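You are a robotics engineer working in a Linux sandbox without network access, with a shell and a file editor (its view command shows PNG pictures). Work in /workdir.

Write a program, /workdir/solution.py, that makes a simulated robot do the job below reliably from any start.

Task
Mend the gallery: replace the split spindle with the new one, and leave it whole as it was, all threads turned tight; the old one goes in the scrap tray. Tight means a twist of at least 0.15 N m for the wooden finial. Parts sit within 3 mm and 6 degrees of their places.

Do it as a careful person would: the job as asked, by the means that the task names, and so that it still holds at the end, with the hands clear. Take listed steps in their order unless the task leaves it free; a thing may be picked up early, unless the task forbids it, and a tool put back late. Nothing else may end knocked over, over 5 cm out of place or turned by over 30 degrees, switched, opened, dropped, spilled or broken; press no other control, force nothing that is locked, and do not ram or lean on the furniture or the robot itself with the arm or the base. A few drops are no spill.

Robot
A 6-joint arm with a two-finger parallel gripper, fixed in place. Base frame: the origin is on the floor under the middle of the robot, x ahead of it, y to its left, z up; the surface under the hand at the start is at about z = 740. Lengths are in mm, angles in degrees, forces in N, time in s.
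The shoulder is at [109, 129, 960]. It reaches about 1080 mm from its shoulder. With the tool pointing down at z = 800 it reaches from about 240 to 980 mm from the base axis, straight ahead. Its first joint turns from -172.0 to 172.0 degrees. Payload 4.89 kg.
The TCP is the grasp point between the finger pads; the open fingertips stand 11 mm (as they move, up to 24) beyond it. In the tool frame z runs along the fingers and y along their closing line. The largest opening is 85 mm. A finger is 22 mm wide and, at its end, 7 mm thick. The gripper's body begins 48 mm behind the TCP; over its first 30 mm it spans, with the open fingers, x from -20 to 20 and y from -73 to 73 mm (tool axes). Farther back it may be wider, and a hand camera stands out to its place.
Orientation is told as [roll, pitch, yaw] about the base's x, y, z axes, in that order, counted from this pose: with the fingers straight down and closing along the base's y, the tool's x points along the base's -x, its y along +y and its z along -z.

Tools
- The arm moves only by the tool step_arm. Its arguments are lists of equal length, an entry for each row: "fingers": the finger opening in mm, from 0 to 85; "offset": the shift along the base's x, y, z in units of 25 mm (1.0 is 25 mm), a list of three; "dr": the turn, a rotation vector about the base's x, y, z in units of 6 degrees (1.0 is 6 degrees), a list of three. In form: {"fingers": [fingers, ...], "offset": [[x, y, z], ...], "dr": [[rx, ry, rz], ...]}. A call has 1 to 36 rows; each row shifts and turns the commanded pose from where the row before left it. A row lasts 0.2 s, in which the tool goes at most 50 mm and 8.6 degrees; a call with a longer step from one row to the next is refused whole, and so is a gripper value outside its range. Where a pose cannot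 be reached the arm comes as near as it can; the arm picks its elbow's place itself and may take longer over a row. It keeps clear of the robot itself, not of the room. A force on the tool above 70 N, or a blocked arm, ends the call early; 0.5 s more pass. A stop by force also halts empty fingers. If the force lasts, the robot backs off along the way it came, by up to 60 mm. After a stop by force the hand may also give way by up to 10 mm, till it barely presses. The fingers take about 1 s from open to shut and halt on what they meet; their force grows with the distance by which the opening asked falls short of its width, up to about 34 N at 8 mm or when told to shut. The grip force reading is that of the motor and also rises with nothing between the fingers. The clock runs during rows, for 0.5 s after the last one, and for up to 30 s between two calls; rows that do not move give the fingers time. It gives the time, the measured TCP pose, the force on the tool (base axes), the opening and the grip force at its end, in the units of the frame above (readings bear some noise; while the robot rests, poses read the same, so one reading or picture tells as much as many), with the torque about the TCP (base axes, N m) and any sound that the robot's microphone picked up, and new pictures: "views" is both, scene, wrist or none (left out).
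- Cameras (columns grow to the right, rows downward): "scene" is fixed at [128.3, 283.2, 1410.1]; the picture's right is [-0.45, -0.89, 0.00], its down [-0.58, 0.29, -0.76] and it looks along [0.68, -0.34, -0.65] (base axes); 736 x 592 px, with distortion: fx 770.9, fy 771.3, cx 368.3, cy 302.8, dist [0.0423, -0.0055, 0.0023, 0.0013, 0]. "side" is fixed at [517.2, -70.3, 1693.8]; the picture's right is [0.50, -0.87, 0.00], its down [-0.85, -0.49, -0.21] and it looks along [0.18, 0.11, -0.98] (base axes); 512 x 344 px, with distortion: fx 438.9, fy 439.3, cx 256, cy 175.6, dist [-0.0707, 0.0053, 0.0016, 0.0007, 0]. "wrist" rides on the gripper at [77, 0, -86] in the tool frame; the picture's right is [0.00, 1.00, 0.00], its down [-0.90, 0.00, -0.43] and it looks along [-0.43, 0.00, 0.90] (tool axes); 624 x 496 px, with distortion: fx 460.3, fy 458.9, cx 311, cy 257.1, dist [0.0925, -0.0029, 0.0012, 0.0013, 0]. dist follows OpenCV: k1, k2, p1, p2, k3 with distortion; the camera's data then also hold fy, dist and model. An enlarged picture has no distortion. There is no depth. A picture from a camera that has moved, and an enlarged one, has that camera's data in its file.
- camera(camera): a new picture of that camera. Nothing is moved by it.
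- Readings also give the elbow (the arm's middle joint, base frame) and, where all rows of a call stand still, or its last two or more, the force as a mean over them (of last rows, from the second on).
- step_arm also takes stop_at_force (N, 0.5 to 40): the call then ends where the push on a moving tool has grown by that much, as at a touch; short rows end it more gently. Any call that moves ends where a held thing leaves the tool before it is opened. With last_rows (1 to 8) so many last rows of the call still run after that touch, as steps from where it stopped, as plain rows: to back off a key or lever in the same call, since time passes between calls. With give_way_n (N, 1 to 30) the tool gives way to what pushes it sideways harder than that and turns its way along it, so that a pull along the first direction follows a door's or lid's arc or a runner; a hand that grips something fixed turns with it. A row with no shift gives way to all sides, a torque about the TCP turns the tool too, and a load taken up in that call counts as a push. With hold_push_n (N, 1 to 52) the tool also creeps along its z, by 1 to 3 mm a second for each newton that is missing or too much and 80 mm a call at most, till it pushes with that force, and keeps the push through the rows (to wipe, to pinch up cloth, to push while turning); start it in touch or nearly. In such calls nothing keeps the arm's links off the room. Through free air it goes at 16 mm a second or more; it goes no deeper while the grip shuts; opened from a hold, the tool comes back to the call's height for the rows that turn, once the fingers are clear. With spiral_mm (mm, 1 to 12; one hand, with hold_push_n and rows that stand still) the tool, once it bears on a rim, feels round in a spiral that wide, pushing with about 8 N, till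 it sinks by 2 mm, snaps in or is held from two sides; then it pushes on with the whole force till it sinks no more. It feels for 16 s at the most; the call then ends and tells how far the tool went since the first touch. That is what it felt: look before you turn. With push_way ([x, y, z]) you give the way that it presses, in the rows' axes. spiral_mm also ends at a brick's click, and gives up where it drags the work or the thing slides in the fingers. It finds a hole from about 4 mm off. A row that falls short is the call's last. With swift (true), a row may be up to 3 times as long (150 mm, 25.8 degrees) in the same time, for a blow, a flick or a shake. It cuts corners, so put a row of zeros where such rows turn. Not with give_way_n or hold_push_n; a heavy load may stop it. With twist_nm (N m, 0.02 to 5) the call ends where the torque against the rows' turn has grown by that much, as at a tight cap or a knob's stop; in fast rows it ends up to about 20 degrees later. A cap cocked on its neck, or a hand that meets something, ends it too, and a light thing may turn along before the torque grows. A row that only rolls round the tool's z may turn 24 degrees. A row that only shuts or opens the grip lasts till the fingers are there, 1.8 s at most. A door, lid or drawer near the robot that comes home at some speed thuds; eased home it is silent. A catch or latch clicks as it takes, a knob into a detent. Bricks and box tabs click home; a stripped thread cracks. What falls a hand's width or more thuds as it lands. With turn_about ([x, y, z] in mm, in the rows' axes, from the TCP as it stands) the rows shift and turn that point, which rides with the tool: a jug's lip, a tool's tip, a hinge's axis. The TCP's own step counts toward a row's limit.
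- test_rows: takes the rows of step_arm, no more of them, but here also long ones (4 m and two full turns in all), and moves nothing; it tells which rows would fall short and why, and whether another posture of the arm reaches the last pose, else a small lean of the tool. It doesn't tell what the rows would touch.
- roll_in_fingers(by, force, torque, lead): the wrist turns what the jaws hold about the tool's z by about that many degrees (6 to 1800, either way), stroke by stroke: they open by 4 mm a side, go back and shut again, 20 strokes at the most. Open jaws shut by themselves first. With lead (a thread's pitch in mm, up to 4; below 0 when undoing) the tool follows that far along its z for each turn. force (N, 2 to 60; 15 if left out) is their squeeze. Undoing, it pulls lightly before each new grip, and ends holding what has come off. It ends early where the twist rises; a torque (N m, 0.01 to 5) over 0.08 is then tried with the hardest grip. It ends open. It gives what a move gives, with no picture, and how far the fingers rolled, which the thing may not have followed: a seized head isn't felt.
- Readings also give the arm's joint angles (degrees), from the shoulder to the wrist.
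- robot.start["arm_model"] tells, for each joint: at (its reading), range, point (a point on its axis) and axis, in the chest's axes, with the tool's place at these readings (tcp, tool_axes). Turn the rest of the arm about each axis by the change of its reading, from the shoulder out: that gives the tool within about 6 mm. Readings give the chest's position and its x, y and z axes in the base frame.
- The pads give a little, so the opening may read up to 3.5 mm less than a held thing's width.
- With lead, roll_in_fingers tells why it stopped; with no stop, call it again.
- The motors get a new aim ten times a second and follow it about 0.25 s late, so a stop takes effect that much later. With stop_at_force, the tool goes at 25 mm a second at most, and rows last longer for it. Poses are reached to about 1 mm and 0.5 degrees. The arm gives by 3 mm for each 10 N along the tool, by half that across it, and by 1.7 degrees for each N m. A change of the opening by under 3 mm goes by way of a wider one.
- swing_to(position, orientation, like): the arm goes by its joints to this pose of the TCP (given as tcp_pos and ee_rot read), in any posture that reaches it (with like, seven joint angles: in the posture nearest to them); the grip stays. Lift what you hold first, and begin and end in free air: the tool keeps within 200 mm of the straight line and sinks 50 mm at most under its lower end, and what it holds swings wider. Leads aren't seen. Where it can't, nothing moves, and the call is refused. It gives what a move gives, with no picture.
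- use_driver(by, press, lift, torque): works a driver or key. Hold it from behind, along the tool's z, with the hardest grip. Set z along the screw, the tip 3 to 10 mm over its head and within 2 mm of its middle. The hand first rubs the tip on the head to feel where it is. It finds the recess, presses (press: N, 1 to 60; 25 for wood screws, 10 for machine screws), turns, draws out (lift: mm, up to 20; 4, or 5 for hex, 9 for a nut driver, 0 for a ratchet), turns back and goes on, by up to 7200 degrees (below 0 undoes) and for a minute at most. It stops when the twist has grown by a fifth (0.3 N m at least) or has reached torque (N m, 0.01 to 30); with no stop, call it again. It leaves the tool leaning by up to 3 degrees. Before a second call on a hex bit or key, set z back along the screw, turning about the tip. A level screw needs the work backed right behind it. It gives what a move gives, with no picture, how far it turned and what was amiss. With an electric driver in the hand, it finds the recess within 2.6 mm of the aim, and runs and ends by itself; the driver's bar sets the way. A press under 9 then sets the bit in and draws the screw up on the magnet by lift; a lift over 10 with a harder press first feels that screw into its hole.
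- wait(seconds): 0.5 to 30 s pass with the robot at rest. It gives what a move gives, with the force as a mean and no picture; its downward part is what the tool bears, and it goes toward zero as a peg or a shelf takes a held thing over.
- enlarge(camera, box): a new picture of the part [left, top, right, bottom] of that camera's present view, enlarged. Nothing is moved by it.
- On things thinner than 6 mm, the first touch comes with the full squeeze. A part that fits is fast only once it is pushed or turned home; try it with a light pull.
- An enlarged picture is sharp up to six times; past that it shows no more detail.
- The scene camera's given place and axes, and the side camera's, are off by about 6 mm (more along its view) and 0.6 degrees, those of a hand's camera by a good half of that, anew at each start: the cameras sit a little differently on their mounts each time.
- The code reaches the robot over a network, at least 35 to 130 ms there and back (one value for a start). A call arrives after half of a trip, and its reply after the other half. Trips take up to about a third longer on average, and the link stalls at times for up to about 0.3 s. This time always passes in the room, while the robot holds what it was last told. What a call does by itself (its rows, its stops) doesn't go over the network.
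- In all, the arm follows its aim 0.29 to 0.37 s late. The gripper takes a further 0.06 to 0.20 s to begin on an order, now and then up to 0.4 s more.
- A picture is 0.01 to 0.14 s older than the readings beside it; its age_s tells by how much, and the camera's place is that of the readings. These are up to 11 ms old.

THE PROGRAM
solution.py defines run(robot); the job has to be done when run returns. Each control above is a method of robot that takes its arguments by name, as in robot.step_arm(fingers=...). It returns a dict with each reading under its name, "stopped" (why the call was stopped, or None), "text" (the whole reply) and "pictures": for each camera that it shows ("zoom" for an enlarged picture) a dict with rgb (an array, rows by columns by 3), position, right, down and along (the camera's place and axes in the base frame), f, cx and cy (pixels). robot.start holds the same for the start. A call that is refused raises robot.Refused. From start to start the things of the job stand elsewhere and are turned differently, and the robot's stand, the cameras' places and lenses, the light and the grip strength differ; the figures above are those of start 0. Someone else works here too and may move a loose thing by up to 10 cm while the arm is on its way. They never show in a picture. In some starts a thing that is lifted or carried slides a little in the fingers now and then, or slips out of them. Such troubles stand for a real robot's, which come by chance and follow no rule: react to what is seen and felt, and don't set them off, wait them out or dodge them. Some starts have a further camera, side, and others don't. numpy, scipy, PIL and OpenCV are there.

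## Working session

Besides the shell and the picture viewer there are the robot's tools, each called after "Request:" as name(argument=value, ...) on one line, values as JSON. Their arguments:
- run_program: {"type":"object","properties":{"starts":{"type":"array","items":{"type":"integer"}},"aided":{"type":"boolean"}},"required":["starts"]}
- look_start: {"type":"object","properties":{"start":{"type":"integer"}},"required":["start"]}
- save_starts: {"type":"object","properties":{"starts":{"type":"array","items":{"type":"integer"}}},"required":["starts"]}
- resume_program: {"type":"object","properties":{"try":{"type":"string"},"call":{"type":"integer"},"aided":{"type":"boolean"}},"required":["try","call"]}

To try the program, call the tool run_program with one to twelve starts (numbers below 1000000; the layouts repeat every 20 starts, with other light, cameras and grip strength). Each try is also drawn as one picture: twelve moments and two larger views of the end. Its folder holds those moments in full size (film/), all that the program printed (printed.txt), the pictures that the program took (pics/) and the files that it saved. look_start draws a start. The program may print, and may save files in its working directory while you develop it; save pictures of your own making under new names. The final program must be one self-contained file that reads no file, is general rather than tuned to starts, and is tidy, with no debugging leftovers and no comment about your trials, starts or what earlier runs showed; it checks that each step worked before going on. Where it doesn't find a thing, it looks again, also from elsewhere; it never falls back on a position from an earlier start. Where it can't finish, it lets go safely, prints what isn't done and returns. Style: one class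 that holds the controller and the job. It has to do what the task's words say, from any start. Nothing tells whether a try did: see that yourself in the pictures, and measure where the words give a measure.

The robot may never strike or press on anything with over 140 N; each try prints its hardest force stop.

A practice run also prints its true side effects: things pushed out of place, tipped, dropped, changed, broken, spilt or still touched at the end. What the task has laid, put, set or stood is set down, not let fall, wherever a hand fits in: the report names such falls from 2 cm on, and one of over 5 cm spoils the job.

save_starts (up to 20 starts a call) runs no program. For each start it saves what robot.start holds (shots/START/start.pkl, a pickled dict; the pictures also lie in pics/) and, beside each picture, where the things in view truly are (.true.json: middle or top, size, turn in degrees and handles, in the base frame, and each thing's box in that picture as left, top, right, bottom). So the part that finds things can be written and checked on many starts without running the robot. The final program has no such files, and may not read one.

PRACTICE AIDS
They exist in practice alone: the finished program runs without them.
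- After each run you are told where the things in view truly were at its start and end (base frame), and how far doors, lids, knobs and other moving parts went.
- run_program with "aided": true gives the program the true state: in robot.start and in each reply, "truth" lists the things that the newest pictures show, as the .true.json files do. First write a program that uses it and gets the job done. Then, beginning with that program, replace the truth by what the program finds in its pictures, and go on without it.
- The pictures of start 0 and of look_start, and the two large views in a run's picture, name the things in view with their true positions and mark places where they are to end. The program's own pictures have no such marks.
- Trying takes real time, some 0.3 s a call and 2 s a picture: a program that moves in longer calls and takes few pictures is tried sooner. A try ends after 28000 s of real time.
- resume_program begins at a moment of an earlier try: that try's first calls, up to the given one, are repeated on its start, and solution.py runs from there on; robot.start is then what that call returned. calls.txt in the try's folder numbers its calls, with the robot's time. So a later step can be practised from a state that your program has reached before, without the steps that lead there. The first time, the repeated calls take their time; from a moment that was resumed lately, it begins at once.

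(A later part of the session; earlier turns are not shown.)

```bash
cd /workdir; ls; wc -l src/*.py; cat build.sh; cat src/a_geometry.py src/b_model.py
```

```text
__pycache__
build.sh
dev
final.py
m.png
m_scene_0.png
m_scene_12.png
m_scene_18.png
m_scene_6.png
m_wrist_0.png
m_wrist_12.png
m_wrist_18.png
m_wrist_6.png
ov.py
pics
runs
shots
solution.py
src
start0
   93 src/a_geometry.py
  227 src/b_model.py
  332 src/c_vision.py
  218 src/d_motion.py
  653 src/e_job.py
 1523 total
#!/bin/sh
cd /workdir
cat src/[a-z]_*.py > final.py
if [ "$1" = debug ]; then cat final.py dev/debug.py $2 > solution.py; else cp final.py solution.py; fi
python -m py_compile solution.py && python -m pyflakes final.py 2>/dev/null; wc -l final.py
"""Mend the desk gallery: swap its split spindle for the spare one.

Lengths are in mm, angles in degrees. A pose is a 4 x 4 matrix in the base
frame. The gallery's frame has x along its rails, y away from the robot and
its origin on the table. A shape is a list of convex point sets.
"""
from itertools import chain, product
from operator import itemgetter
from types import SimpleNamespace

import cv2
import numpy as np
from scipy.optimize import least_squares
from scipy.spatial.transform import Rotation

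inv = np.linalg.inv
norm = np.linalg.norm
first, second = itemgetter(0), itemgetter(1)
UP = np.array([0.0, 0.0, 1.0])
STILL = np.zeros(3)


# ---------------------------------------------------------------- geometry

def pose(at=STILL, yaw=0.0, pitch=0.0, roll=0.0):
    result = np.eye(4)
    result[:3, :3] = Rotation.from_euler("xyz", [roll, pitch, yaw], degrees=True).as_matrix()
    result[:3, 3] = at
    return result


def nudge(six):
    """The pose of a shift and a rotation vector."""
    result = np.eye(4)
    result[:3, :3] = Rotation.from_rotvec(six[3:], degrees=True).as_matrix()
    result[:3, 3] = six[:3]
    return result


def turn_between(start, end):
    """The rotation vector, in base axes, from one pose to another."""
    return Rotation.from_matrix(end[:3, :3] @ start[:3, :3].T).as_rotvec(degrees=True)


def apply(frame, points):
    return np.asarray(points, float) @ frame[:3, :3].T + frame[:3, 3]


def shifted(frame, by):
    return pose(by) @ frame


def bearing(vector):
    return float(np.degrees(np.arctan2(vector[1], vector[0])))


def wrap(angle, period=360.0):
    return (angle + period / 2) % period - period / 2


def lattice(xs, ys, zs):
    return np.stack(np.meshgrid(xs, ys, zs, indexing="ij"), -1).reshape(-1, 3).astype(float)


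def block(xs, ys, zs):
    return [lattice(xs, ys, zs)]


def lathe(profile):
    """A turned shape from (height, radius) pairs."""
    angles = np.linspace(0, 2 * np.pi, 24, endpoint=False)
    rings = [np.column_stack([r * np.cos(angles), r * np.sin(angles), np.full(24, h)])
             for h, r in profile]
    return [np.vstack(pair) for pair in zip(rings, rings[1:])]


def placed(shape, frame):
    return [apply(frame, piece) for piece in shape]


def middle(shape):
    points = np.vstack(shape)
    return (points.min(0) + points.max(0)) / 2


def tilt_of(frame):
    return float(np.degrees(np.arccos(np.clip(frame[2, 2], -1, 1))))


def corners_of(shape):
    points = np.vstack(shape)
    return lattice(*zip(points.min(0), points.max(0)))


# --------------------------------------------------------------- the parts

TABLE_Z = 740.0
POSTS = (-110.0, 110.0)
SLOTS = (-72.0, -36.0, 0.0, 36.0, 72.0)
SLOT_Z, RAIL_Z, FINIAL_Z, STUD_TOP = 17.0, 101.0, 115.0, 123.0
TENON = 13.0
THREAD_PITCH, THREAD_TURNS = 1.0, 6.2
TIGHT = 0.25
PLAY, TIGHT_PLAY, MOST_LEAN = 13.0, 8.0, 61.0
WAY_IN = (0, 20, 45, 80, 120, 160)
TRAY_SIZE = (45.0, 70.0, 26.0)
TRAY_FLOOR, TRAY_LEEWAY = 4.0, 40.0
LEAFLET_WIDTH, LEAFLET_LEAN = 420.0, 26.0

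SPINDLE_PROFILE = [(0, 2), (2, 3.5), (13, 3.5), (13, 6.6), (18, 6.6), (22.5, 4.4), (34.1, 7.3),
                   (61.2, 3.5), (64.1, 6.2), (84, 6.2), (84, 3.4), (88, 3.4), (92, 1.5)]
FINIAL_PROFILE = [(0, 10.8), (4.9, 10.6), (8.8, 7), (14.1, 11.7), (25.3, 11.7), (32.6, 3.9),
                  (36.7, 4.5), (41.3, 0.9)]
POST_PROFILE = [(30, 10.6), (38.7, 10.4), (42.7, 6.6), (56.6, 10.1), (84.7, 6.1), (92.1, 10.1), (101, 10.1)]
SPINDLE = lathe(SPINDLE_PROFILE)
FINIAL = lathe(FINIAL_PROFILE)
TRAY = [np.vstack([piece for corner in lattice((-35, 35), (-60, 60), [0])
                   for piece in placed(lathe([(0, 8), (26, 10)]), pose(corner))])]
RAIL = block((-129.4, 129.4), (-12.6, 12.6), (0.5, 13.5))
FRAME = block((-129.6, 129.6), (-16.8, 16.8), (9.6, 30.3)) + [
    piece for x in POSTS for piece in placed(lathe(POST_PROFILE), pose((x, 0, 0)))]
GALLERY = (FRAME + placed(RAIL, pose((0, 0, RAIL_Z)))
           + [piece for x in POSTS for piece in placed(FINIAL, pose((x, 0, FINIAL_Z)))]
           + [piece for x in SLOTS for piece in placed(SPINDLE, pose((x, 0, SLOT_Z)))])


# width: what the fingers read on it; falls: the pitch and roll in which it may come to rest;
# rests: those in which it is set down, the most useful first.
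FINIAL_KIND = dict(shape=FINIAL, width=23.5, falls=((0, 0), (90, 0), (121, 0), (180, 0)), rests=((0, 0), (90, 0)))
SPINDLE_KIND = dict(shape=SPINDLE, width=13.0, falls=((0, 0), (90, 0)), rests=((90, 0), (55, 0)))
RAIL_KIND = dict(shape=RAIL, width=26.0, falls=((0, 0), (0, 90)),
                 rests=((0, 0), (90, 0), (-90, 0), (0, 180), (0, 90), (0, -90)))


def new_part(name, kind, home, dark=False):
    """A part's record. Its state is "placed" (at home), "held", "loose" or "lost"."""
    points = np.vstack(kind["shape"])
    return SimpleNamespace(**kind, name=name, home=home, pose=home, state="placed", dark=dark,
                           middle=middle(kind["shape"]), missed_at=STILL,
                           filling=solid(*zip(points.min(0), points.max(0)), 13))


def resting(part, heading, pitch, roll):
    """A pose in which a part touches the table, its middle over the origin."""
    frame = pose(STILL, heading, pitch, roll) @ pose(-part.middle)
    return shifted(frame, (TABLE_Z - apply(frame, np.vstack(part.shape))[:, 2].min()) * UP)


def postures(part, heading):
    """The ways in which a part can rest on the table, with its long side along a heading."""
    return [resting(part, heading + turn, pitch, roll) for pitch, roll in part.falls
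            for turn in ((0, 180) if pitch % 180 else (0,))]


def fingertip(opening):
    """How far the fingertips stand beyond the TCP."""
    return 24.0 - 13.0 * (max(opening - 8.0, 0.0) / 77.0) ** 2


def finger_shape(opening):
    """What the fingers hide from the wrist camera, in the hand's frame (z up the fingers)."""
    tip, gap = -fingertip(opening), opening / 2
    return [piece for side in (-1, 1) for piece in
            block((-11, 11), (side * gap, side * (gap + 8)), (tip, tip + 40))
            + block((-15, 15), (side * (gap + 3), side * (gap + 24)), (tip + 10, 50))
            + block((-20, 20), (side * (gap + 3), side * 80), (tip + 42, 55))]


def side_grip(width, height, beyond, pitch, turn=0, axis=np.eye(4)):
    """A grip on a long part: the hand leans against its axis, and the pads end beyond that."""
    corner = (11 * np.sign(pitch + 90), 0, 0)
    hand = pose((beyond, 0, height), pitch=pitch) @ pose(UP * fingertip(width) - corner, turn)
    return SimpleNamespace(width=width, hand=axis @ hand)


def rail_grips(frame):
    """From above if it lies right way up; else leaning, so that it can be turned over by way of its end."""
    def group(rolls, leans, alongs):
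        return [(frame, side_grip(14 if roll % 180 else 26, along, 6.3, lean - 90,
                                  axis=pose((0, 0, 7), turn, 0, roll) @ pose(pitch=90)))
                for roll in rolls for lean in leans for along in alongs for turn in (0, 180)]

    others, alongs = (180, 90, -90), (-35, 0, -60, 35, 60, -90, 90)
    return [group([0], [0], alongs[:5]), group([0], [45], [0]), group([0], (0, 15, -15, 30, -30), alongs),
            group(others, [45], [0]), group(others, (0, 20, -20), alongs)]


def turned_grips(part, frame):
    """Along its axis if it stands; else leaning, so that it can be stood up; else anyhow."""
    finial, upright = part.shape is FINIAL, tilt_of(frame) < 12
    height, beyond = (20, 9.7) if finial else (74, 5)
    spins = sorted(range(-165, 181, 15), key=abs)
    if upright:
        frames = [pose(frame[:3, 3], bearing(part.home[:, 0]) + 90 + spin) for spin in spins]
        groups = [[SimpleNamespace(width=part.width, hand=pose((0, 0, 29 if finial else 87)))],
                  [side_grip(part.width, 20 if finial else 76, 11, -45)]]
    else:
        frames = [pose(frame[:3, 3], bearing(frame[:, 2]), tilt_of(frame)) @ pose(yaw=spin) for spin in spins]
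        groups = [[side_grip(part.width, height, beyond, pitch) for pitch in (-35, -45)],
                  [side_grip(part.width, height, beyond, -90, turn) for turn in (0, 180)]]
    yield from ([(spun, grip) for spun in (frames if upright else frames[:1]) for grip in group]
                for group in (groups[::-1] if part.dark else groups))
    others = [side_grip(part.width, at, min(beyond, 7), pitch, turn)
              for pitch, turn in ((-90, 0), (-90, 180), (-65, 0), (-115, 180), (-40, 0), (-140, 180))
              for at in ((height,) if finial else (height, 32, 15))]
    others += [side_grip(41, 20.5, 5, -90, turn) for turn in (90, -90) if finial]
    yield [(spun, grip) for spun in frames for grip in others]
    awkward = [side_grip(part.width, at, 4, -90, turn) for turn in (0, 180, 15, -15, 165, 195)
               for at in ((12, 5, 26) if finial else (80, 10, 50))]
    yield [(spun, grip) for spun in frames for grip in awkward]


def grips(part, frame):
    """Groups of ways to take a part at a pose, the most useful first: that pose, spun to suit, and a grip."""
    for group in rail_grips(frame) if part.shape is RAIL else turned_grips(part, frame):
        ways = [(spun, grip) for spun, grip in group if tilt_of(spun @ grip.hand) < MOST_LEAN]
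        if ways:
            yield ways


def backed(hand, by):
    """The hand drawn back, as nearly upward as the line of its fingers lets it."""
    way = UP - hand[:3, 1] * hand[2, 1]
    return shifted(hand, by * way / norm(way))


# ----------------------------------------------------------------- the arm

# The hand's frame is the pose that the readings give: z up the fingers, y along their closing line.
WRIST = 242.0
SIDE_STEP, WRIST_LINK, ARM_REACH = 134.0, 100.0, 805.0
ROLL_LIMIT, STROKE = 171.0, 334.0

# Poses of the hand in the gallery's frame from which the wrist camera is calibrated.
SURVEY = [pose((0, -120, 335), 90), pose((40, 0, 270), 0), pose((70, -100, 190), 90, -40),
          pose((-70, -100, 190), 90, -40), pose((-40, 0, 270), 180)]
# Offsets of the hand for the views in which a loose part is measured.
TRIPOD = [(0, 45, 0), (0, -45, 0), (-70, 0, 0)]


def arm_axes(shoulder, point, up):
    """For a hand at a point: the axis of the shoulder's and elbow's joints, and the wrist link's."""
    out = point + WRIST * up - shoulder
    pan = np.arctan2(out[1], out[0]) - np.arcsin(min(SIDE_STEP / norm(out[:2]), 1.0))
    across = np.array([-np.sin(pan), np.cos(pan), 0.0])
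    link = np.cross(across, up)
    return across, link / norm(link)


def roll_of(shoulder, hand):
    """The angle of the last joint at a pose of the hand."""
    link = arm_axes(shoulder, hand[:3, 3], hand[:3, 2])[1]
    return bearing(link @ hand[:3, :2])


def hand_at(shoulder, point, up, roll):
    """The hand's pose for a place, a direction of the fingers and an angle of the last joint."""
    up = up / norm(up)
    link = arm_axes(shoulder, point, up)[1]
    hand = pose(point)
    hand[:3, :3] = np.column_stack([link, np.cross(up, link), up])
    return hand @ pose(yaw=-roll)


def stretch(shoulder, hand):
    """The distance that the upper arm and the forearm have to span."""
    across, link = arm_axes(shoulder, hand[:3, 3], hand[:3, 2])
    out = apply(hand, (0, 0, WRIST)) - WRIST_LINK * link - shoulder
    return norm(out - across * (out @ across))


def in_reach(shoulder, hand):
    across = arm_axes(shoulder, hand[:3, 3], hand[:3, 2])[0]
    return (abs(across @ hand[:3, 2]) < 0.9 and 200 < stretch(shoulder, hand) < ARM_REACH
            and abs(roll_of(shoulder, hand)) <= ROLL_LIMIT)


def drawn_in(shoulder, hand):
    """A pose of the hand, brought toward the shoulder if the arm can't stretch so far."""
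    inward = (shoulder - hand[:3, 3]) * (1, 1, 0)
    return shifted(hand, 1.2 * max(stretch(shoulder, hand) - ARM_REACH - 5, 0) * inward / norm(inward))


def solid(xs, ys, zs, step):
    return lattice(*(np.linspace(low, high, int(np.ceil(abs(high - low) / step)) + 1)
                     for low, high in (xs, ys, zs)))


def hand_points(shoulder, hand, opening):
    """Points that fill the fingers, the gripper, its camera, the box opposite that, and the wrist."""
    tip, gap = -fingertip(opening), opening / 2
    wide = min(gap + 42, 73)
    points = [solid((-20, 20), (-wide, wide), (44, 78), 15),
              solid((-38, 38), (-45, 45), (78, 140), 20),
              solid((-42, 42), (-42, 42), (140, WRIST + 50), 28),
              solid((-102, -52), (-20, 20), (76, 125), 17),
              solid((44, 55), (-18, 18), (82, 122), 14)]
    for side in (-1, 1):
        points += [solid((-10, 10), (side * gap, side * (gap + 7)), (tip + 1, tip + 12), 10),
                   solid((-12, 12), (side * gap, side * (gap + 15)), (tip + 13, tip + 38), 12),
                   solid((-17, 17), (side * gap, side * (gap + 28)), (tip + 42, 48), 14)]
    across, link = arm_axes(shoulder, hand[:3, 3], hand[:3, 2])
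    axes = np.array([link, across, np.cross(link, across)])
    wrist = solid((-WRIST_LINK - 50, 0), (-170, 55), (-50, 50), 34) @ axes + apply(hand, (0, 0, WRIST))
    return np.vstack([apply(hand, np.vstack(points)), wrist])


def bounds(shape, frame):
    """An obstacle: the box around a shape."""
    points = np.vstack(shape)
    return SimpleNamespace(into=inv(frame), low=points.min(0), high=points.max(0))


def distance(points, boxes):
    gaps = [999.0]
    for box in boxes:
        local = apply(box.into, points)
        gaps.append(norm(local - np.clip(local, box.low, box.high), axis=1).min())
    return min(gaps)
```

```bash
cd /workdir; cat src/c_vision.py
```

```text
# ------------------------------------------------------------------ vision

def camera_of(picture):
    camera = np.eye(4)
    camera[:3] = np.column_stack([picture[key] for key in ("right", "down", "along", "position")])
    camera[:3, :3] = Rotation.from_matrix(camera[:3, :3]).as_matrix()
    return camera


def make_view(picture, camera):
    """An undistorted picture, its colours relative to the grey around, and the camera's pose."""
    rgb = picture["rgb"].astype(np.float32)
    lens = np.array([[picture["f"], 0, picture["cx"]],
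                     [0, picture.get("fy", picture["f"]), picture["cy"]], [0, 0, 1]], float)
    hidden = np.zeros(rgb.shape[:2], np.uint8)
    if picture.get("dist") is not None:
        maps = cv2.initUndistortRectifyMap(lens, np.array(picture["dist"], float), None, lens,
                                           rgb.shape[1::-1], cv2.CV_32FC1)
        rgb = cv2.remap(rgb, *maps, cv2.INTER_CUBIC, borderMode=cv2.BORDER_REPLICATE).clip(0, 255)
        hidden = cv2.remap(hidden, *maps, cv2.INTER_NEAREST, borderValue=1)
    hidden[:2] = hidden[-2:] = hidden[:, :2] = hidden[:, -2:] = 1

    rgb = cv2.GaussianBlur(rgb, (0, 0), 0.8)
    logs = np.log(rgb + 5)
    warm, red = logs[..., 0] - logs[..., 2], logs[..., 0] - logs[..., 1]
    dull = (warm < 0.5) & (rgb[..., 1] >= np.percentile(rgb[..., 1][warm < 0.5], 60))
    cast = np.median(warm[dull])
    return SimpleNamespace(
        lens=lens, pose=camera, hidden=hidden, rgb=rgb, wood=warm - cast > 0.58,
        warm=warm - cast, red=red - np.median(red[dull]),
        light=logs[..., 1] - np.median(logs[..., 1][dull]),
        chroma=rgb[..., 0] - np.float32(np.exp(cast)) * rgb[..., 2])


def to_pixels(view, local):
    """Pixels of points given in the camera's frame."""
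    depth = np.maximum(local[..., 2:], 1.0)
    return local[..., :2] / depth * np.diag(view.lens)[:2] + view.lens[:2, 2]


def project(view, points):
    return to_pixels(view, apply(inv(view.pose), points))


def on_level(view, pixel, z):
    """Where a pixel's ray meets the height z."""
    ray = view.pose[:3, :3] @ inv(view.lens) @ np.append(pixel, 1.0)
    return view.pose[:3, 3] + ray * (z - view.pose[2, 3]) / min(ray[2], -1e-3)


def sample(image, pixels, outside=0.0):
    """An image's values at any array of pixels."""
    count = pixels.size // 2
    flat = np.zeros((-(-max(count, 1) // 1024) * 1024, 2), np.float32)
    flat[:count] = pixels.reshape(-1, 2).clip(-9, 9000)
    values = cv2.remap(np.asarray(image, np.float32), flat.reshape(-1, 1024, 2), None,
                       cv2.INTER_LINEAR, borderValue=outside)
    return values.ravel()[:count].reshape(pixels.shape[:-1])


def grown(mask, by):
    disc = cv2.getStructuringElement(cv2.MORPH_ELLIPSE, (2 * by + 1, 2 * by + 1))
    return cv2.dilate(mask.astype(np.uint8), disc) > 0


def hulls(view, shape, frame):
    """The corners of each piece's outline, as points of the shape and as pixels."""
    to_camera = inv(view.pose) @ frame
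    for piece in shape:
        local = apply(to_camera, piece)
        if local[:, 2].min() > 5:
            pixels = to_pixels(view, local)
            order = cv2.convexHull(pixels.astype(np.float32), returnPoints=False).ravel()
            yield piece[order], pixels[order]


def silhouette(view, shape, frame=np.eye(4)):
    mask = np.zeros(view.hidden.shape, np.uint8)
    for _, pixels in hulls(view, shape, frame):
        cv2.fillConvexPoly(mask, np.round(pixels * 8).astype(np.int32), 1, shift=3)
    return mask > 0


def outline(view, shape, frame, cover):
    """Points of a shape that lie on its visible outline, with their normals in the picture."""
    points, normals = [np.zeros((0, 3))], [np.zeros((0, 2))]
    for corners, pixels in hulls(view, shape, frame):
        sides = np.roll(pixels, -1, 0) - pixels
        lengths = norm(sides, axis=1) + 1e-6
        ends = np.cumsum(lengths)
        along = np.arange(1.5, min(ends[-1], 9000), 3.0)
        side = np.searchsorted(ends, along)
        back = ((ends[side] - along) / lengths[side])[:, None]
        points.append(corners[side] * back + np.roll(corners, -1, 0)[side] * (1 - back))
        normals.append((sides[:, ::-1] * (1, -1) / lengths[:, None])[side])
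    points, normals = np.vstack(points), np.vstack(normals)
    pixels = project(view, apply(frame, points))
    own = silhouette(view, shape, frame)
    free = sample(cover, pixels, 1) == 0
    for step in (2.0, 4.0):
        free &= sample(own, pixels + step * normals) < 0.3
    return points[free], normals[free]


def wood_edges(view, pixels, normals, reach):
    """The nearest clear step from wood to something else along each normal."""
    steps = np.arange(-reach - 3, reach + 3.1, 0.5)
    rays = pixels[:, None] + steps[:, None] * normals[:, None]
    chroma, warm = sample(view.chroma, rays), sample(view.warm, rays)
    fall = chroma[:, 4:-8] - chroma[:, 8:-4]
    offsets = steps[6:-6]
    fitting = (warm[:, :-12] > 0.5) & (warm[:, 12:] < 0.55) & (sample(view.hidden, rays, 1)[:, 12:] == 0)
    best = np.argmax(fall * fitting * np.exp(-0.5 * (offsets / reach) ** 2), 1)
    near = np.abs(offsets - offsets[best][:, None]) <= 1.5
    rows = np.arange(len(best))
    weights = np.maximum(fall - 0.5 * fall[rows, best][:, None], 0) * near + 1e-9
    found = fitting[rows, best] & (fall[rows, best] > 4)
    return pixels + ((weights @ offsets) / weights.sum(1))[:, None] * normals, found


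def fit(views, shape, start, spread, reaches=(8, 4, 2.5, 2.5), others=(), axes=np.eye(4),
        mount_spread=np.zeros(6)):
    """Fit a shape's outline to the wood in the views.

    spread says how far the shape may be off along and about the axes, mount_spread the same for
    the camera (0 holds that axis). others is the shape of the wood around it. The views take the
    new mount. Returns the pose and the share of the outline that lies on an edge.
    """
    pivot = axes.copy()
    pivot[:3, 3] = apply(start, middle(shape))
    rest = inv(pivot) @ start
    scale = np.concatenate([spread, mount_spread, [1.0]])
    free = scale > 0
    values = np.zeros(13)
    cameras = [view.pose for view in views]
    covers = [grown(view.hidden | silhouette(view, others), 3) for view in views]
    share = 0.0

    def misses(scaled, matches):
        values[free] = scaled * scale[free]
        frame, mount = pivot @ nudge(values[:6]) @ rest, nudge(values[6:12])
        return np.concatenate([
            np.sum((to_pixels(view, apply(inv(camera @ mount) @ frame, points)) - edges) * normals, 1)
            + values[12] for view, camera, (points, normals, edges) in zip(views, cameras, matches)])

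    def costs(scaled, matches, reach):
        miss = misses(scaled, matches)
        return np.concatenate([miss / np.sqrt(1 + (miss / (0.3 * reach)) ** 2), 1.5 * scaled])

    for reach in reaches:
        frame, matches, count = pivot @ nudge(values[:6]) @ rest, [], 0
        for view, cover in zip(views, covers):
            points, normals = outline(view, shape, frame, cover)
            edges, found = wood_edges(view, project(view, apply(frame, points)), normals, reach)
            matches.append((points[found], normals[found], edges[found]))
            count += len(points)
        if sum(len(match[0]) for match in matches) < 12:
            return start, 0.0
        best = least_squares(costs, values[free] / scale[free], args=(matches, reach), max_nfev=25)
        share = np.sum(np.abs(misses(best.x, matches)) < 1.5) / count
        for view, camera in zip(views, cameras):
            view.pose = camera @ nudge(values[6:12])
    return pivot @ nudge(values[:6]) @ rest, share


def overlap(view, shape, frame, others=()):
    """How well a shape's silhouette agrees with the wood at and around it, from 0 to 1."""
    own = silhouette(view, shape, frame)
    margin = int(np.clip(8 * view.lens[0, 0] / norm(frame[:3, 3] - view.pose[:3, 3]), 3, 25))
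    region = grown(own, margin) & ~grown(view.hidden | silhouette(view, others), 2)
    return np.sum(own & view.wood & region) / (np.sum((own | view.wood) & region) + 20)


def match(view, image, probes, weights, centres, yaws, count=1):
    """Scores and poses, well apart and the best first, of weighted probe points on an image."""
    to_camera = inv(view.pose)
    local = apply(to_camera, centres).astype(np.float32)
    table = []
    for yaw in yaws:
        offsets = (probes @ (to_camera @ pose(yaw=yaw))[:3, :3].T).astype(np.float32)
        table.append(sample(image, to_pixels(view, local[:, None] + offsets)) @ weights)
    scores, turns, found = np.max(table, 0), np.argmax(table, 0), []
    while len(found) < count and np.isfinite(scores.max()):
        best = scores.argmax()
        found.append((scores[best], pose(centres[best], yaws[turns[best]])))
        scores[norm(centres - centres[best], axis=1) < 50] = -np.inf
    return found


def around(point, radius, step):
    offsets = np.arange(-radius, radius + 1e-6, step)
    return lattice(offsets, offsets, [0]) + point


def spot_gallery(view, centres, yaws):
    """The gallery's pose as one view shows it, and how sure that is."""
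    wood = np.clip((view.warm - 0.4) / 0.6, 0, 1).astype(np.float32)
    size = view.lens[0, 0] / max(view.pose[2, 3] - TABLE_Z, 150) * 0.8
    thin = cv2.GaussianBlur(wood, (0, 0), 4 * size) - cv2.GaussianBlur(wood, (0, 0), 40 * size)
    centres = centres[sample(thin, project(view, centres + (0, 0, RAIL_Z + 7))) > 0.1]
    if not len(centres):
        return None, 0.0
    probes = np.vstack([lattice(np.linspace(-122, 122, 11), [0], [22, RAIL_Z + 7]),
                        lattice(POSTS, [0], [50, 70, 90, FINIAL_Z + 12, FINIAL_Z + 22])])
    best = (None, 0.0)
    for _, start in match(view, thin, probes, np.ones(len(probes)), centres, yaws, 12):
        frame, share = fit([view], GALLERY, start, (15, 15, 0, 0, 0, 6), (12 * size, 6 * size, 3))
        best = max(best, (frame, share * overlap(view, GALLERY, frame)), key=second)
    frame, quality = best
    if frame is not None and frame[:3, 1] @ frame[:3, 3] < 0:
        frame = frame @ pose(yaw=180)
    return frame, quality


def against_table(view, gallery):
    """Warmth, redness and lightness relative to the table in front of the gallery."""
    pixels = project(view, apply(gallery, solid((-170, 400), (-170, -50), (0, 0), 8)))
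    pixels = pixels[sample(view.hidden, pixels, 1) == 0]
    if len(pixels) < 60:
        return view.warm, view.red, view.light
    light = sample(view.light, pixels)
    pixels = pixels[(light >= np.median(light)) & (sample(view.warm, pixels) < 0.4) | (light == light.max())]
    return [image - np.median(sample(image, pixels)) for image in (view.warm, view.red, view.light)]


def spot_tray(view, gallery):
    """The tray's pose as one view shows it, and how sure that is."""
    warm, _, light = against_table(view, gallery)
    hidden = view.hidden | grown(view.wood, 2)
    steel = np.clip(-warm / 0.3 - light / 1.2, 0, 1) * (warm < 0.1) * (light < -0.1)
    steel = np.where(hidden, 0.45, steel)
    half_x, half_y, height = TRAY_SIZE

    def border(margin, z):
        xs, ys = (-half_x - margin, half_x + margin), (-half_y - margin, half_y + margin)
        return np.vstack([lattice(xs, np.linspace(*ys, 13)[1:-1], [z]),
                          lattice(np.linspace(*xs, 9)[1:-1], ys, [z])])

    inside = np.vstack([border(-3, height - 2), border(-8, 4), border(-25, 4)])
    outside = np.vstack([border(7, height), border(7, 0), border(18, height / 2)])
    probes = np.vstack([inside, outside])
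    weights = np.concatenate([np.ones(len(inside)), -np.ones(len(outside))]) / len(inside)
    centres = apply(gallery, solid((-300, 450), (-260, 160), (0, 0), 10))
    _, rough = match(view, steel, probes, weights, centres, np.arange(0, 180, 10))[0]
    blue = -warm - 0.1 * light
    view = SimpleNamespace(**{**vars(view), "hidden": hidden, "warm": 4 * blue, "chroma": 150 * blue})
    frame, share = max((fit([view], TRAY, rough @ pose((0, along, 0)), (10, 10, 0, 0, 0, 6), (20, 10, 5, 3))
                        for along in (0, -20, 20)), key=second)
    pixels = project(view, apply(frame, probes))
    seen, values = sample(hidden, pixels, 1) == 0, sample(steel, pixels)
    if seen.mean() < 0.45:
        return frame, 0.0
    contrast = values[seen & (weights > 0)].mean() - values[seen & (weights < 0)].mean()
    return frame, min(contrast, share - 0.15)


def spot_leaflet(view, gallery):
    """The pose of the edge at which the table behind the gallery gives way to paper, and how sure that is."""
    step = np.diff(project(view, apply(gallery, [(0, 150, 0), (0, 153, 0)])), axis=0)[0]
    pixels = np.dstack(np.indices(view.hidden.shape)[::-1])
    paper = view.light - 2 * view.warm
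    near, far = ([sample(paper, pixels + side * k * step) for k in (1, 1.7, 4)] for side in (-1, 1))
    edge = np.clip((np.median(far, 0) - np.max(near[:2], 0)) / 0.5, 0, 1) - 0.2
    edge[grown(view.hidden | silhouette(view, GALLERY, gallery), 8)] = 0
    probes = lattice(np.linspace(-LEAFLET_WIDTH / 2, LEAFLET_WIDTH / 2, 70), [0], [0])
    centres = apply(gallery, lattice(np.arange(-150, 300, 8), np.arange(70, 330, 2), [0]))
    return match(view, edge, probes, np.full(70, 1 / 70), centres, bearing(gallery[:, 0]) + np.arange(-24, 25))[0]


def bare_table(view, gallery):
    """The mask of what has the table's colour and smoothness."""
    warm, red, light = against_table(view, gallery)
    bare = (warm > -0.11) & (warm < 0.25) & (np.abs(red) < 0.1) & (light > -0.75) & (light < 0.4)
    grain = np.abs(cv2.GaussianBlur(view.light, (0, 0), 1.5) - cv2.GaussianBlur(view.light, (0, 0), 4))
    return bare & (cv2.GaussianBlur(grain, (0, 0), 5) < 0.011) & (view.hidden == 0)


def hole_depth(view, rail, x):
    """How much less like wood the rail's upper face is at x than round it; nan where it isn't seen."""
    rims = [apply(rail, lathe([(13.5, radius)] * 2)[0] + (x, 0, 0)) for radius in (1.5, 6.5)]
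    inner, outer = (np.median(sample(np.where(view.hidden, np.nan, view.chroma), project(view, rim), np.nan))
                    for rim in rims)
    return 1 - inner / max(outer, 5.0)


def view_for(part, view):
    """The view in which only a part's own colour counts as wood; the split spindle is dark red."""
    if not part.dark:
        return view
    tint = cv2.morphologyEx(view.red - 0.2 * view.warm, cv2.MORPH_CLOSE, np.ones((7, 7), np.uint8))
    return SimpleNamespace(**{**vars(view), "warm": 3.5 * tint, "chroma": 100 * tint, "wood": tint > 0.16})


def settle(view, part, frame, pixel, level):
    """Shift a pose to a height at which the part's silhouette is centred on a pixel."""
    target = on_level(view, pixel, level)
    frame = shifted(frame, target - apply(frame, part.middle))
    own = np.argwhere(silhouette(view, part.shape, frame) & ~view.hidden.astype(bool))
    if norm(target) > 1500 or not len(own):
        return frame, 0
    return shifted(frame, target - on_level(view, own.mean(0)[::-1], level)), len(own)


def spot(view, part, others):
    """Poses at which a view seems to show a loose part, each after its quality, the best first."""
    loose = view.wood & ~grown(view.hidden | silhouette(view, others), 3)
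    _, labels, stats, centres = cv2.connectedComponentsWithStats(loose.astype(np.uint8))
    found = []
    for label in 1 + np.argsort(-stats[1:, cv2.CC_STAT_AREA])[:14]:
        area, pixel = stats[label, cv2.CC_STAT_AREA], centres[label]
        if area < 40:
            break
        long_side = 5 * np.linalg.eigh(np.cov(np.nonzero(labels == label)[::-1]))[1][:, 1]
        heading = bearing(on_level(view, pixel + long_side, TABLE_Z) - on_level(view, pixel - long_side, TABLE_Z))
        options = []
        for posture in postures(part, heading):
            level = apply(posture, part.middle)[2]
            frame, size = settle(view, part, posture, pixel, level)
            if not 0.25 * size < area < 3.5 * size:
                continue
            starts = [(frame, 0)]
            if area > 1.2 * size:
                raised = min((view.pose[2, 3] - level) * (1 - np.sqrt(size / area)), STUD_TOP)
                starts.append((settle(view, part, posture, pixel, level + raised)[0], 15))
            for frame, leeway in starts:
                frame, share = fit([view], part.shape, frame, (8, 8, leeway, 0, 0, 6), (10, 5, 3), others)
                quality = 0.7 * overlap(view, part.shape, frame, others) + 0.3 * share
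                options.append((quality - leeway / 300, frame))
        if options:
            found.append(max(options, key=first))
    return sorted((item for item in found if item[0] > 0.5), key=first, reverse=True)
```

```bash
cd /workdir; cat src/d_motion.py
```

```text
# ----------------------------------------------------------------- the job

class GalleryMender:
    """Drives the robot through the repair. A step that goes wrong raises RuntimeError."""

    def __init__(self, robot):
        self.robot = robot
        self.reading = robot.start
        self.shoulder = (np.array(robot.start["chest position"], float)
                         + np.array(robot.start["arm_model"]["point"][0]) @ np.array(robot.start["chest axes"]))
        self.start, self.aim = self.hand(), self.hand()
        self.doubt = np.array([1.0, 1.0, 1.0, 0.1, 0.1, 0.1])
        self.fingers = float(np.clip(robot.start["opening"], 0, 85))
        self.span = 0.0
        self.mount = inv(self.aim) @ camera_of(robot.start["pictures"]["wrist"])
        self.gallery = self.tray = self.tray_home = self.table = self.held = self.in_hand = None
        self.rail = self.old = self.new = None
        self.finials, self.parts, self.fixed_wood, self.fixtures, self.blocked = [], [], [], [], []

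    # ---- moving

    def hand(self):
        roll, pitch, yaw = self.reading["ee_rot"]
        return pose(self.reading["tcp_pos"], yaw, pitch, roll)

    def force(self):
        return np.array(self.reading.get("mean force") or self.reading["force"], float)

    def note(self, reply, noise, unknown):
        """Take in a reply and bring the estimate of the commanded pose up to date.

        Rows count from the commanded pose, which the readings show only with noise and with the
        arm's give. unknown marks the axes along which the call has left it at an unknown place.
        """
        self.reading = reply
        hand = self.hand()
        give = 0.15 * (self.force() + hand[:3, 2] * (self.force() @ hand[:3, 2]))
        error = np.concatenate([hand[:3, 3] - give - self.aim[:3, 3], turn_between(self.aim, hand)])
        noise = np.array([noise] * 3 + [0.3] * 3)
        self.doubt += np.where(unknown | (np.abs(error) > 4 * noise + 1.5), 1e6, 0.001)
        gain = self.doubt / (self.doubt + noise ** 2)
        self.doubt *= 1 - gain
        point = self.aim[:3, 3] + (gain * error)[:3]
        self.aim = nudge(np.concatenate([STILL, (gain * error)[3:]])) @ self.aim
        self.aim[:3, 3] = point
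        if self.held is not None:
            self.held.pose = hand @ self.in_hand
            if reply["opening"] < self.span - 7 or "left the tool" in (reply["stopped"] or ""):
                part, self.held = self.held, None
                part.state = "lost"
                raise RuntimeError(f"the {part.name} slipped from the fingers")

    def send(self, poses, **options):
        """Run rows through these poses. Returns why they were stopped, or None."""
        for done in range(0, len(poses), 36):
            rows = [self.aim] + poses[done:done + 36]
            shifts = np.array([b[:3, 3] - a[:3, 3] for a, b in zip(rows, rows[1:])])
            turns = np.array([turn_between(a, b) for a, b in zip(rows, rows[1:])])
            reply = self.robot.step_arm(fingers=[self.fingers] * len(shifts),
                                        offset=(shifts / 25).round(5).tolist(),
                                        dr=(turns / 6).round(5).tolist(), **options)
            steps = np.abs(np.hstack([shifts, turns])).max(0)
            speed = norm(steps[:3])
            unknown = (steps > 0.3) & bool(reply["stopped"]) | ("hold_push_n" in options)
            self.aim = rows[-1].copy()
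            self.note(reply, 0.5 + speed / 20 if speed > 0.3 else 1.5, unknown)
            if reply["stopped"]:
                return reply["stopped"]
        return None

    def way(self, start, goal, speed):
        """Poses from one to the other that keep within the arm's reach and the last joint's range."""
        rolls = [roll_of(self.shoulder, hand) for hand in (start, goal)]
        lean = np.degrees(np.arccos(min(start[:3, 2] @ goal[:3, 2], 1.0)))
        fewest = int(max(norm(goal[:3, 3] - start[:3, 3]) / speed, np.hypot(rolls[1] - rolls[0], lean) / 8)) + 1
        for count in range(fewest, 3 * fewest + 9):
            poses = [start]
            for share in np.linspace(0, 1, count + 1)[1:]:
                blend = (1 - share) * start + share * goal
                hand = hand_at(self.shoulder, blend[:3, 3], blend[:3, 2], np.interp(share, (0, 1), rolls))
                poses.append(drawn_in(self.shoulder, hand))
            if all(norm(turn_between(a, b)) < 8.3 and norm(a[:3, 3] - b[:3, 3]) < 49
                   for a, b in zip(poses, poses[1:])):
                return poses[1:]
        raise RuntimeError("the arm can't go that way")

    def move(self, goal, speed=45.0, rest=0, **options):
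        """A straight move through free air."""
        poses = self.way(self.aim, goal, speed)
        stopped = self.send(poses + poses[-1:] * rest, **options)
        if stopped or norm(self.aim[:3, 3] - poses[-1][:3, 3]) > 8:
            raise RuntimeError(f"a move fell short: {stopped}")

    def rise(self, by, speed=20.0, **options):
        self.move(shifted(self.aim, by * UP), speed, **options)

    def touch(self, depth, force, speed=3.0):
        """Go down until something is felt; True if it was."""
        return bool(self.send(self.way(self.aim, shifted(self.aim, -depth * UP), speed), stop_at_force=force))

    def roll(self, by, step=23.9, **options):
        count = int(np.ceil(abs(by) / step))
        return self.send([self.aim @ pose(yaw=by * (k + 1) / count) for k in range(count)], **options)

    def set_fingers(self, opening):
        self.fingers = float(opening)
        self.send([self.aim])

    def open_fingers(self):
        self.set_fingers(self.span + PLAY)

    def press(self, force, spiral):
        """Push down and feel round until the held part has sunk into its place."""
        self.send([self.aim] * 5, hold_push_n=force, spiral_mm=spiral, push_way=[0, 0, -1])

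    # ---- keeping clear

    def obstacles(self, but=None, tray=True):
        boxes = self.fixtures + [bounds(part.shape, part.pose) for part in self.parts
                                 if part is not but and part.state in ("placed", "loose")]
        if tray and self.tray is not None:
            x, y, z = TRAY_SIZE
            walls = [block((-x, x), (side * y, side * (y - 5)), (0, z)) for side in (-1, 1)]
            walls += [block((side * x, side * (x - 5)), (-y, y), (0, z)) for side in (-1, 1)]
            boxes += [bounds(wall, self.tray) for wall in walls]
        return boxes

    def body(self, hand, opening, laden=True):
        """Points that fill the hand and what it holds."""
        points = hand_points(self.shoulder, hand, opening)
        if self.held is None or not laden:
            return points
        return np.vstack([points, apply(hand @ self.in_hand, self.held.filling)])

    def clearance(self, hand, opening, boxes, backs=WAY_IN, laden=True, sink=1.0):
        """How far the hand stays from the obstacles on its way in to a pose; 0 if it can't go there."""
        if tilt_of(hand) > MOST_LEAN or not in_reach(self.shoulder, hand):
            return 0.0
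        if any(norm((hand - other)[:3, 3]) < 6 and norm(turn_between(hand, other)) < 20 for other in self.blocked):
            return 0.0
        gap = 999.0 * (hand_points(self.shoulder, hand, opening)[:, 2].min() > TABLE_Z - sink)
        for back in backs:
            if gap > 0:
                gap = min(gap, distance(self.body(backed(hand, back), opening, laden), boxes))
        return gap

    def leaflet(self, foot=45):
        """The room that the leaflet may take: it leans back from somewhere behind the gallery."""
        return [bounds(block((-500, 600), (0, 300), (0, 300)), self.gallery @ pose((0, foot, 0), roll=-26))]

    def travel(self, goal, rest=0):
        """Go up as far as need be, across, and down to the goal."""
        boxes = self.obstacles() + self.leaflet()
        lowest = max(self.aim[2, 3], goal[2, 3])
        opening = max(self.fingers, self.reading["opening"])
        best = (-1.0, None, None)
        for height in np.arange(lowest, max(lowest, TABLE_Z + 380) + 1, 15):
            start, end = (drawn_in(self.shoulder, shifted(hand, (height - hand[2, 3]) * UP))
                          for hand in (self.aim, goal))
            points = np.vstack([self.body(hand, opening) for hand in [start] + self.way(start, end, 15)])
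            best = max(best, (min(distance(points, boxes), points[:, 2].min() - TABLE_Z), start, end), key=first)
            if best[0] > 14:
                break
        gap, start, end = best
        if gap < 3:
            raise RuntimeError("no free way for the hand")
        speed = 45.0 if self.held is None else 30.0
        for stop in [hand for hand, low in ((start, self.aim), (end, goal)) if hand[2, 3] > low[2, 3] + 1] + [goal]:
            points = np.vstack([self.body(hand, opening) for hand in self.way(self.aim, stop, 15)])
            guard = {"stop_at_force": 15} if distance(points, boxes) < 8 else {}
            self.move(stop, 5 if guard else speed, rest if stop is goal else 0, **guard)

    # ---- looking

    def look(self):
        view = make_view(self.robot.camera(camera="wrist")["pictures"]["wrist"], self.hand() @ self.mount)
        view.hidden |= silhouette(view, finger_shape(self.reading["opening"]), self.hand())
        return view

    def look_from(self, hand):
        if self.held is None:
            self.fingers = 85.0
        self.travel(hand, rest=1)
        return self.look()

    def fixed_views(self):
        for name in self.robot.start["pictures"]:
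            if name != "wrist":
                picture = self.robot.camera(camera=name)["pictures"][name]
                yield make_view(picture, camera_of(picture))

    def lookout(self, point, height, aside):
        """A pose of the hand from which its camera looks down on a point of the table."""
        boxes = self.obstacles() + self.leaflet()
        facing, outward = bearing(self.gallery[:, 1]), bearing(point - self.shoulder)
        for yaw, back, pitch in ((facing, 0, 0), (facing, 50, 0), (outward, 50, 0), (facing, 110, -15),
                                 (outward, 110, -15), (facing, 190, -30), (outward, 190, -30)):
            hand = pose((point[0], point[1], TABLE_Z + height), yaw) @ pose(np.add(aside, (-back, 0, 0)), pitch=pitch)
            if self.clearance(hand, 85, boxes, backs=[0]) > 14:
                return hand
        return None

    def views_of(self, points, height, asides=(STILL,)):
        for point in points:
            for aside in asides:
                hand = self.lookout(point, height, aside)
                if hand is not None:
                    yield self.look_from(hand)

    def sweep(self, near):
        """Points from above which the whole work place is seen, the nearest first."""
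        return sorted(apply(self.gallery, lattice((-160, 70, 300), (-130, 10), [0])), key=lambda p: norm(p - near))

    def wood_around(self, part):
        return self.fixed_wood + [piece for other in self.parts if other is not part and other.state != "lost"
                                  for piece in placed(other.shape, other.pose)]
```

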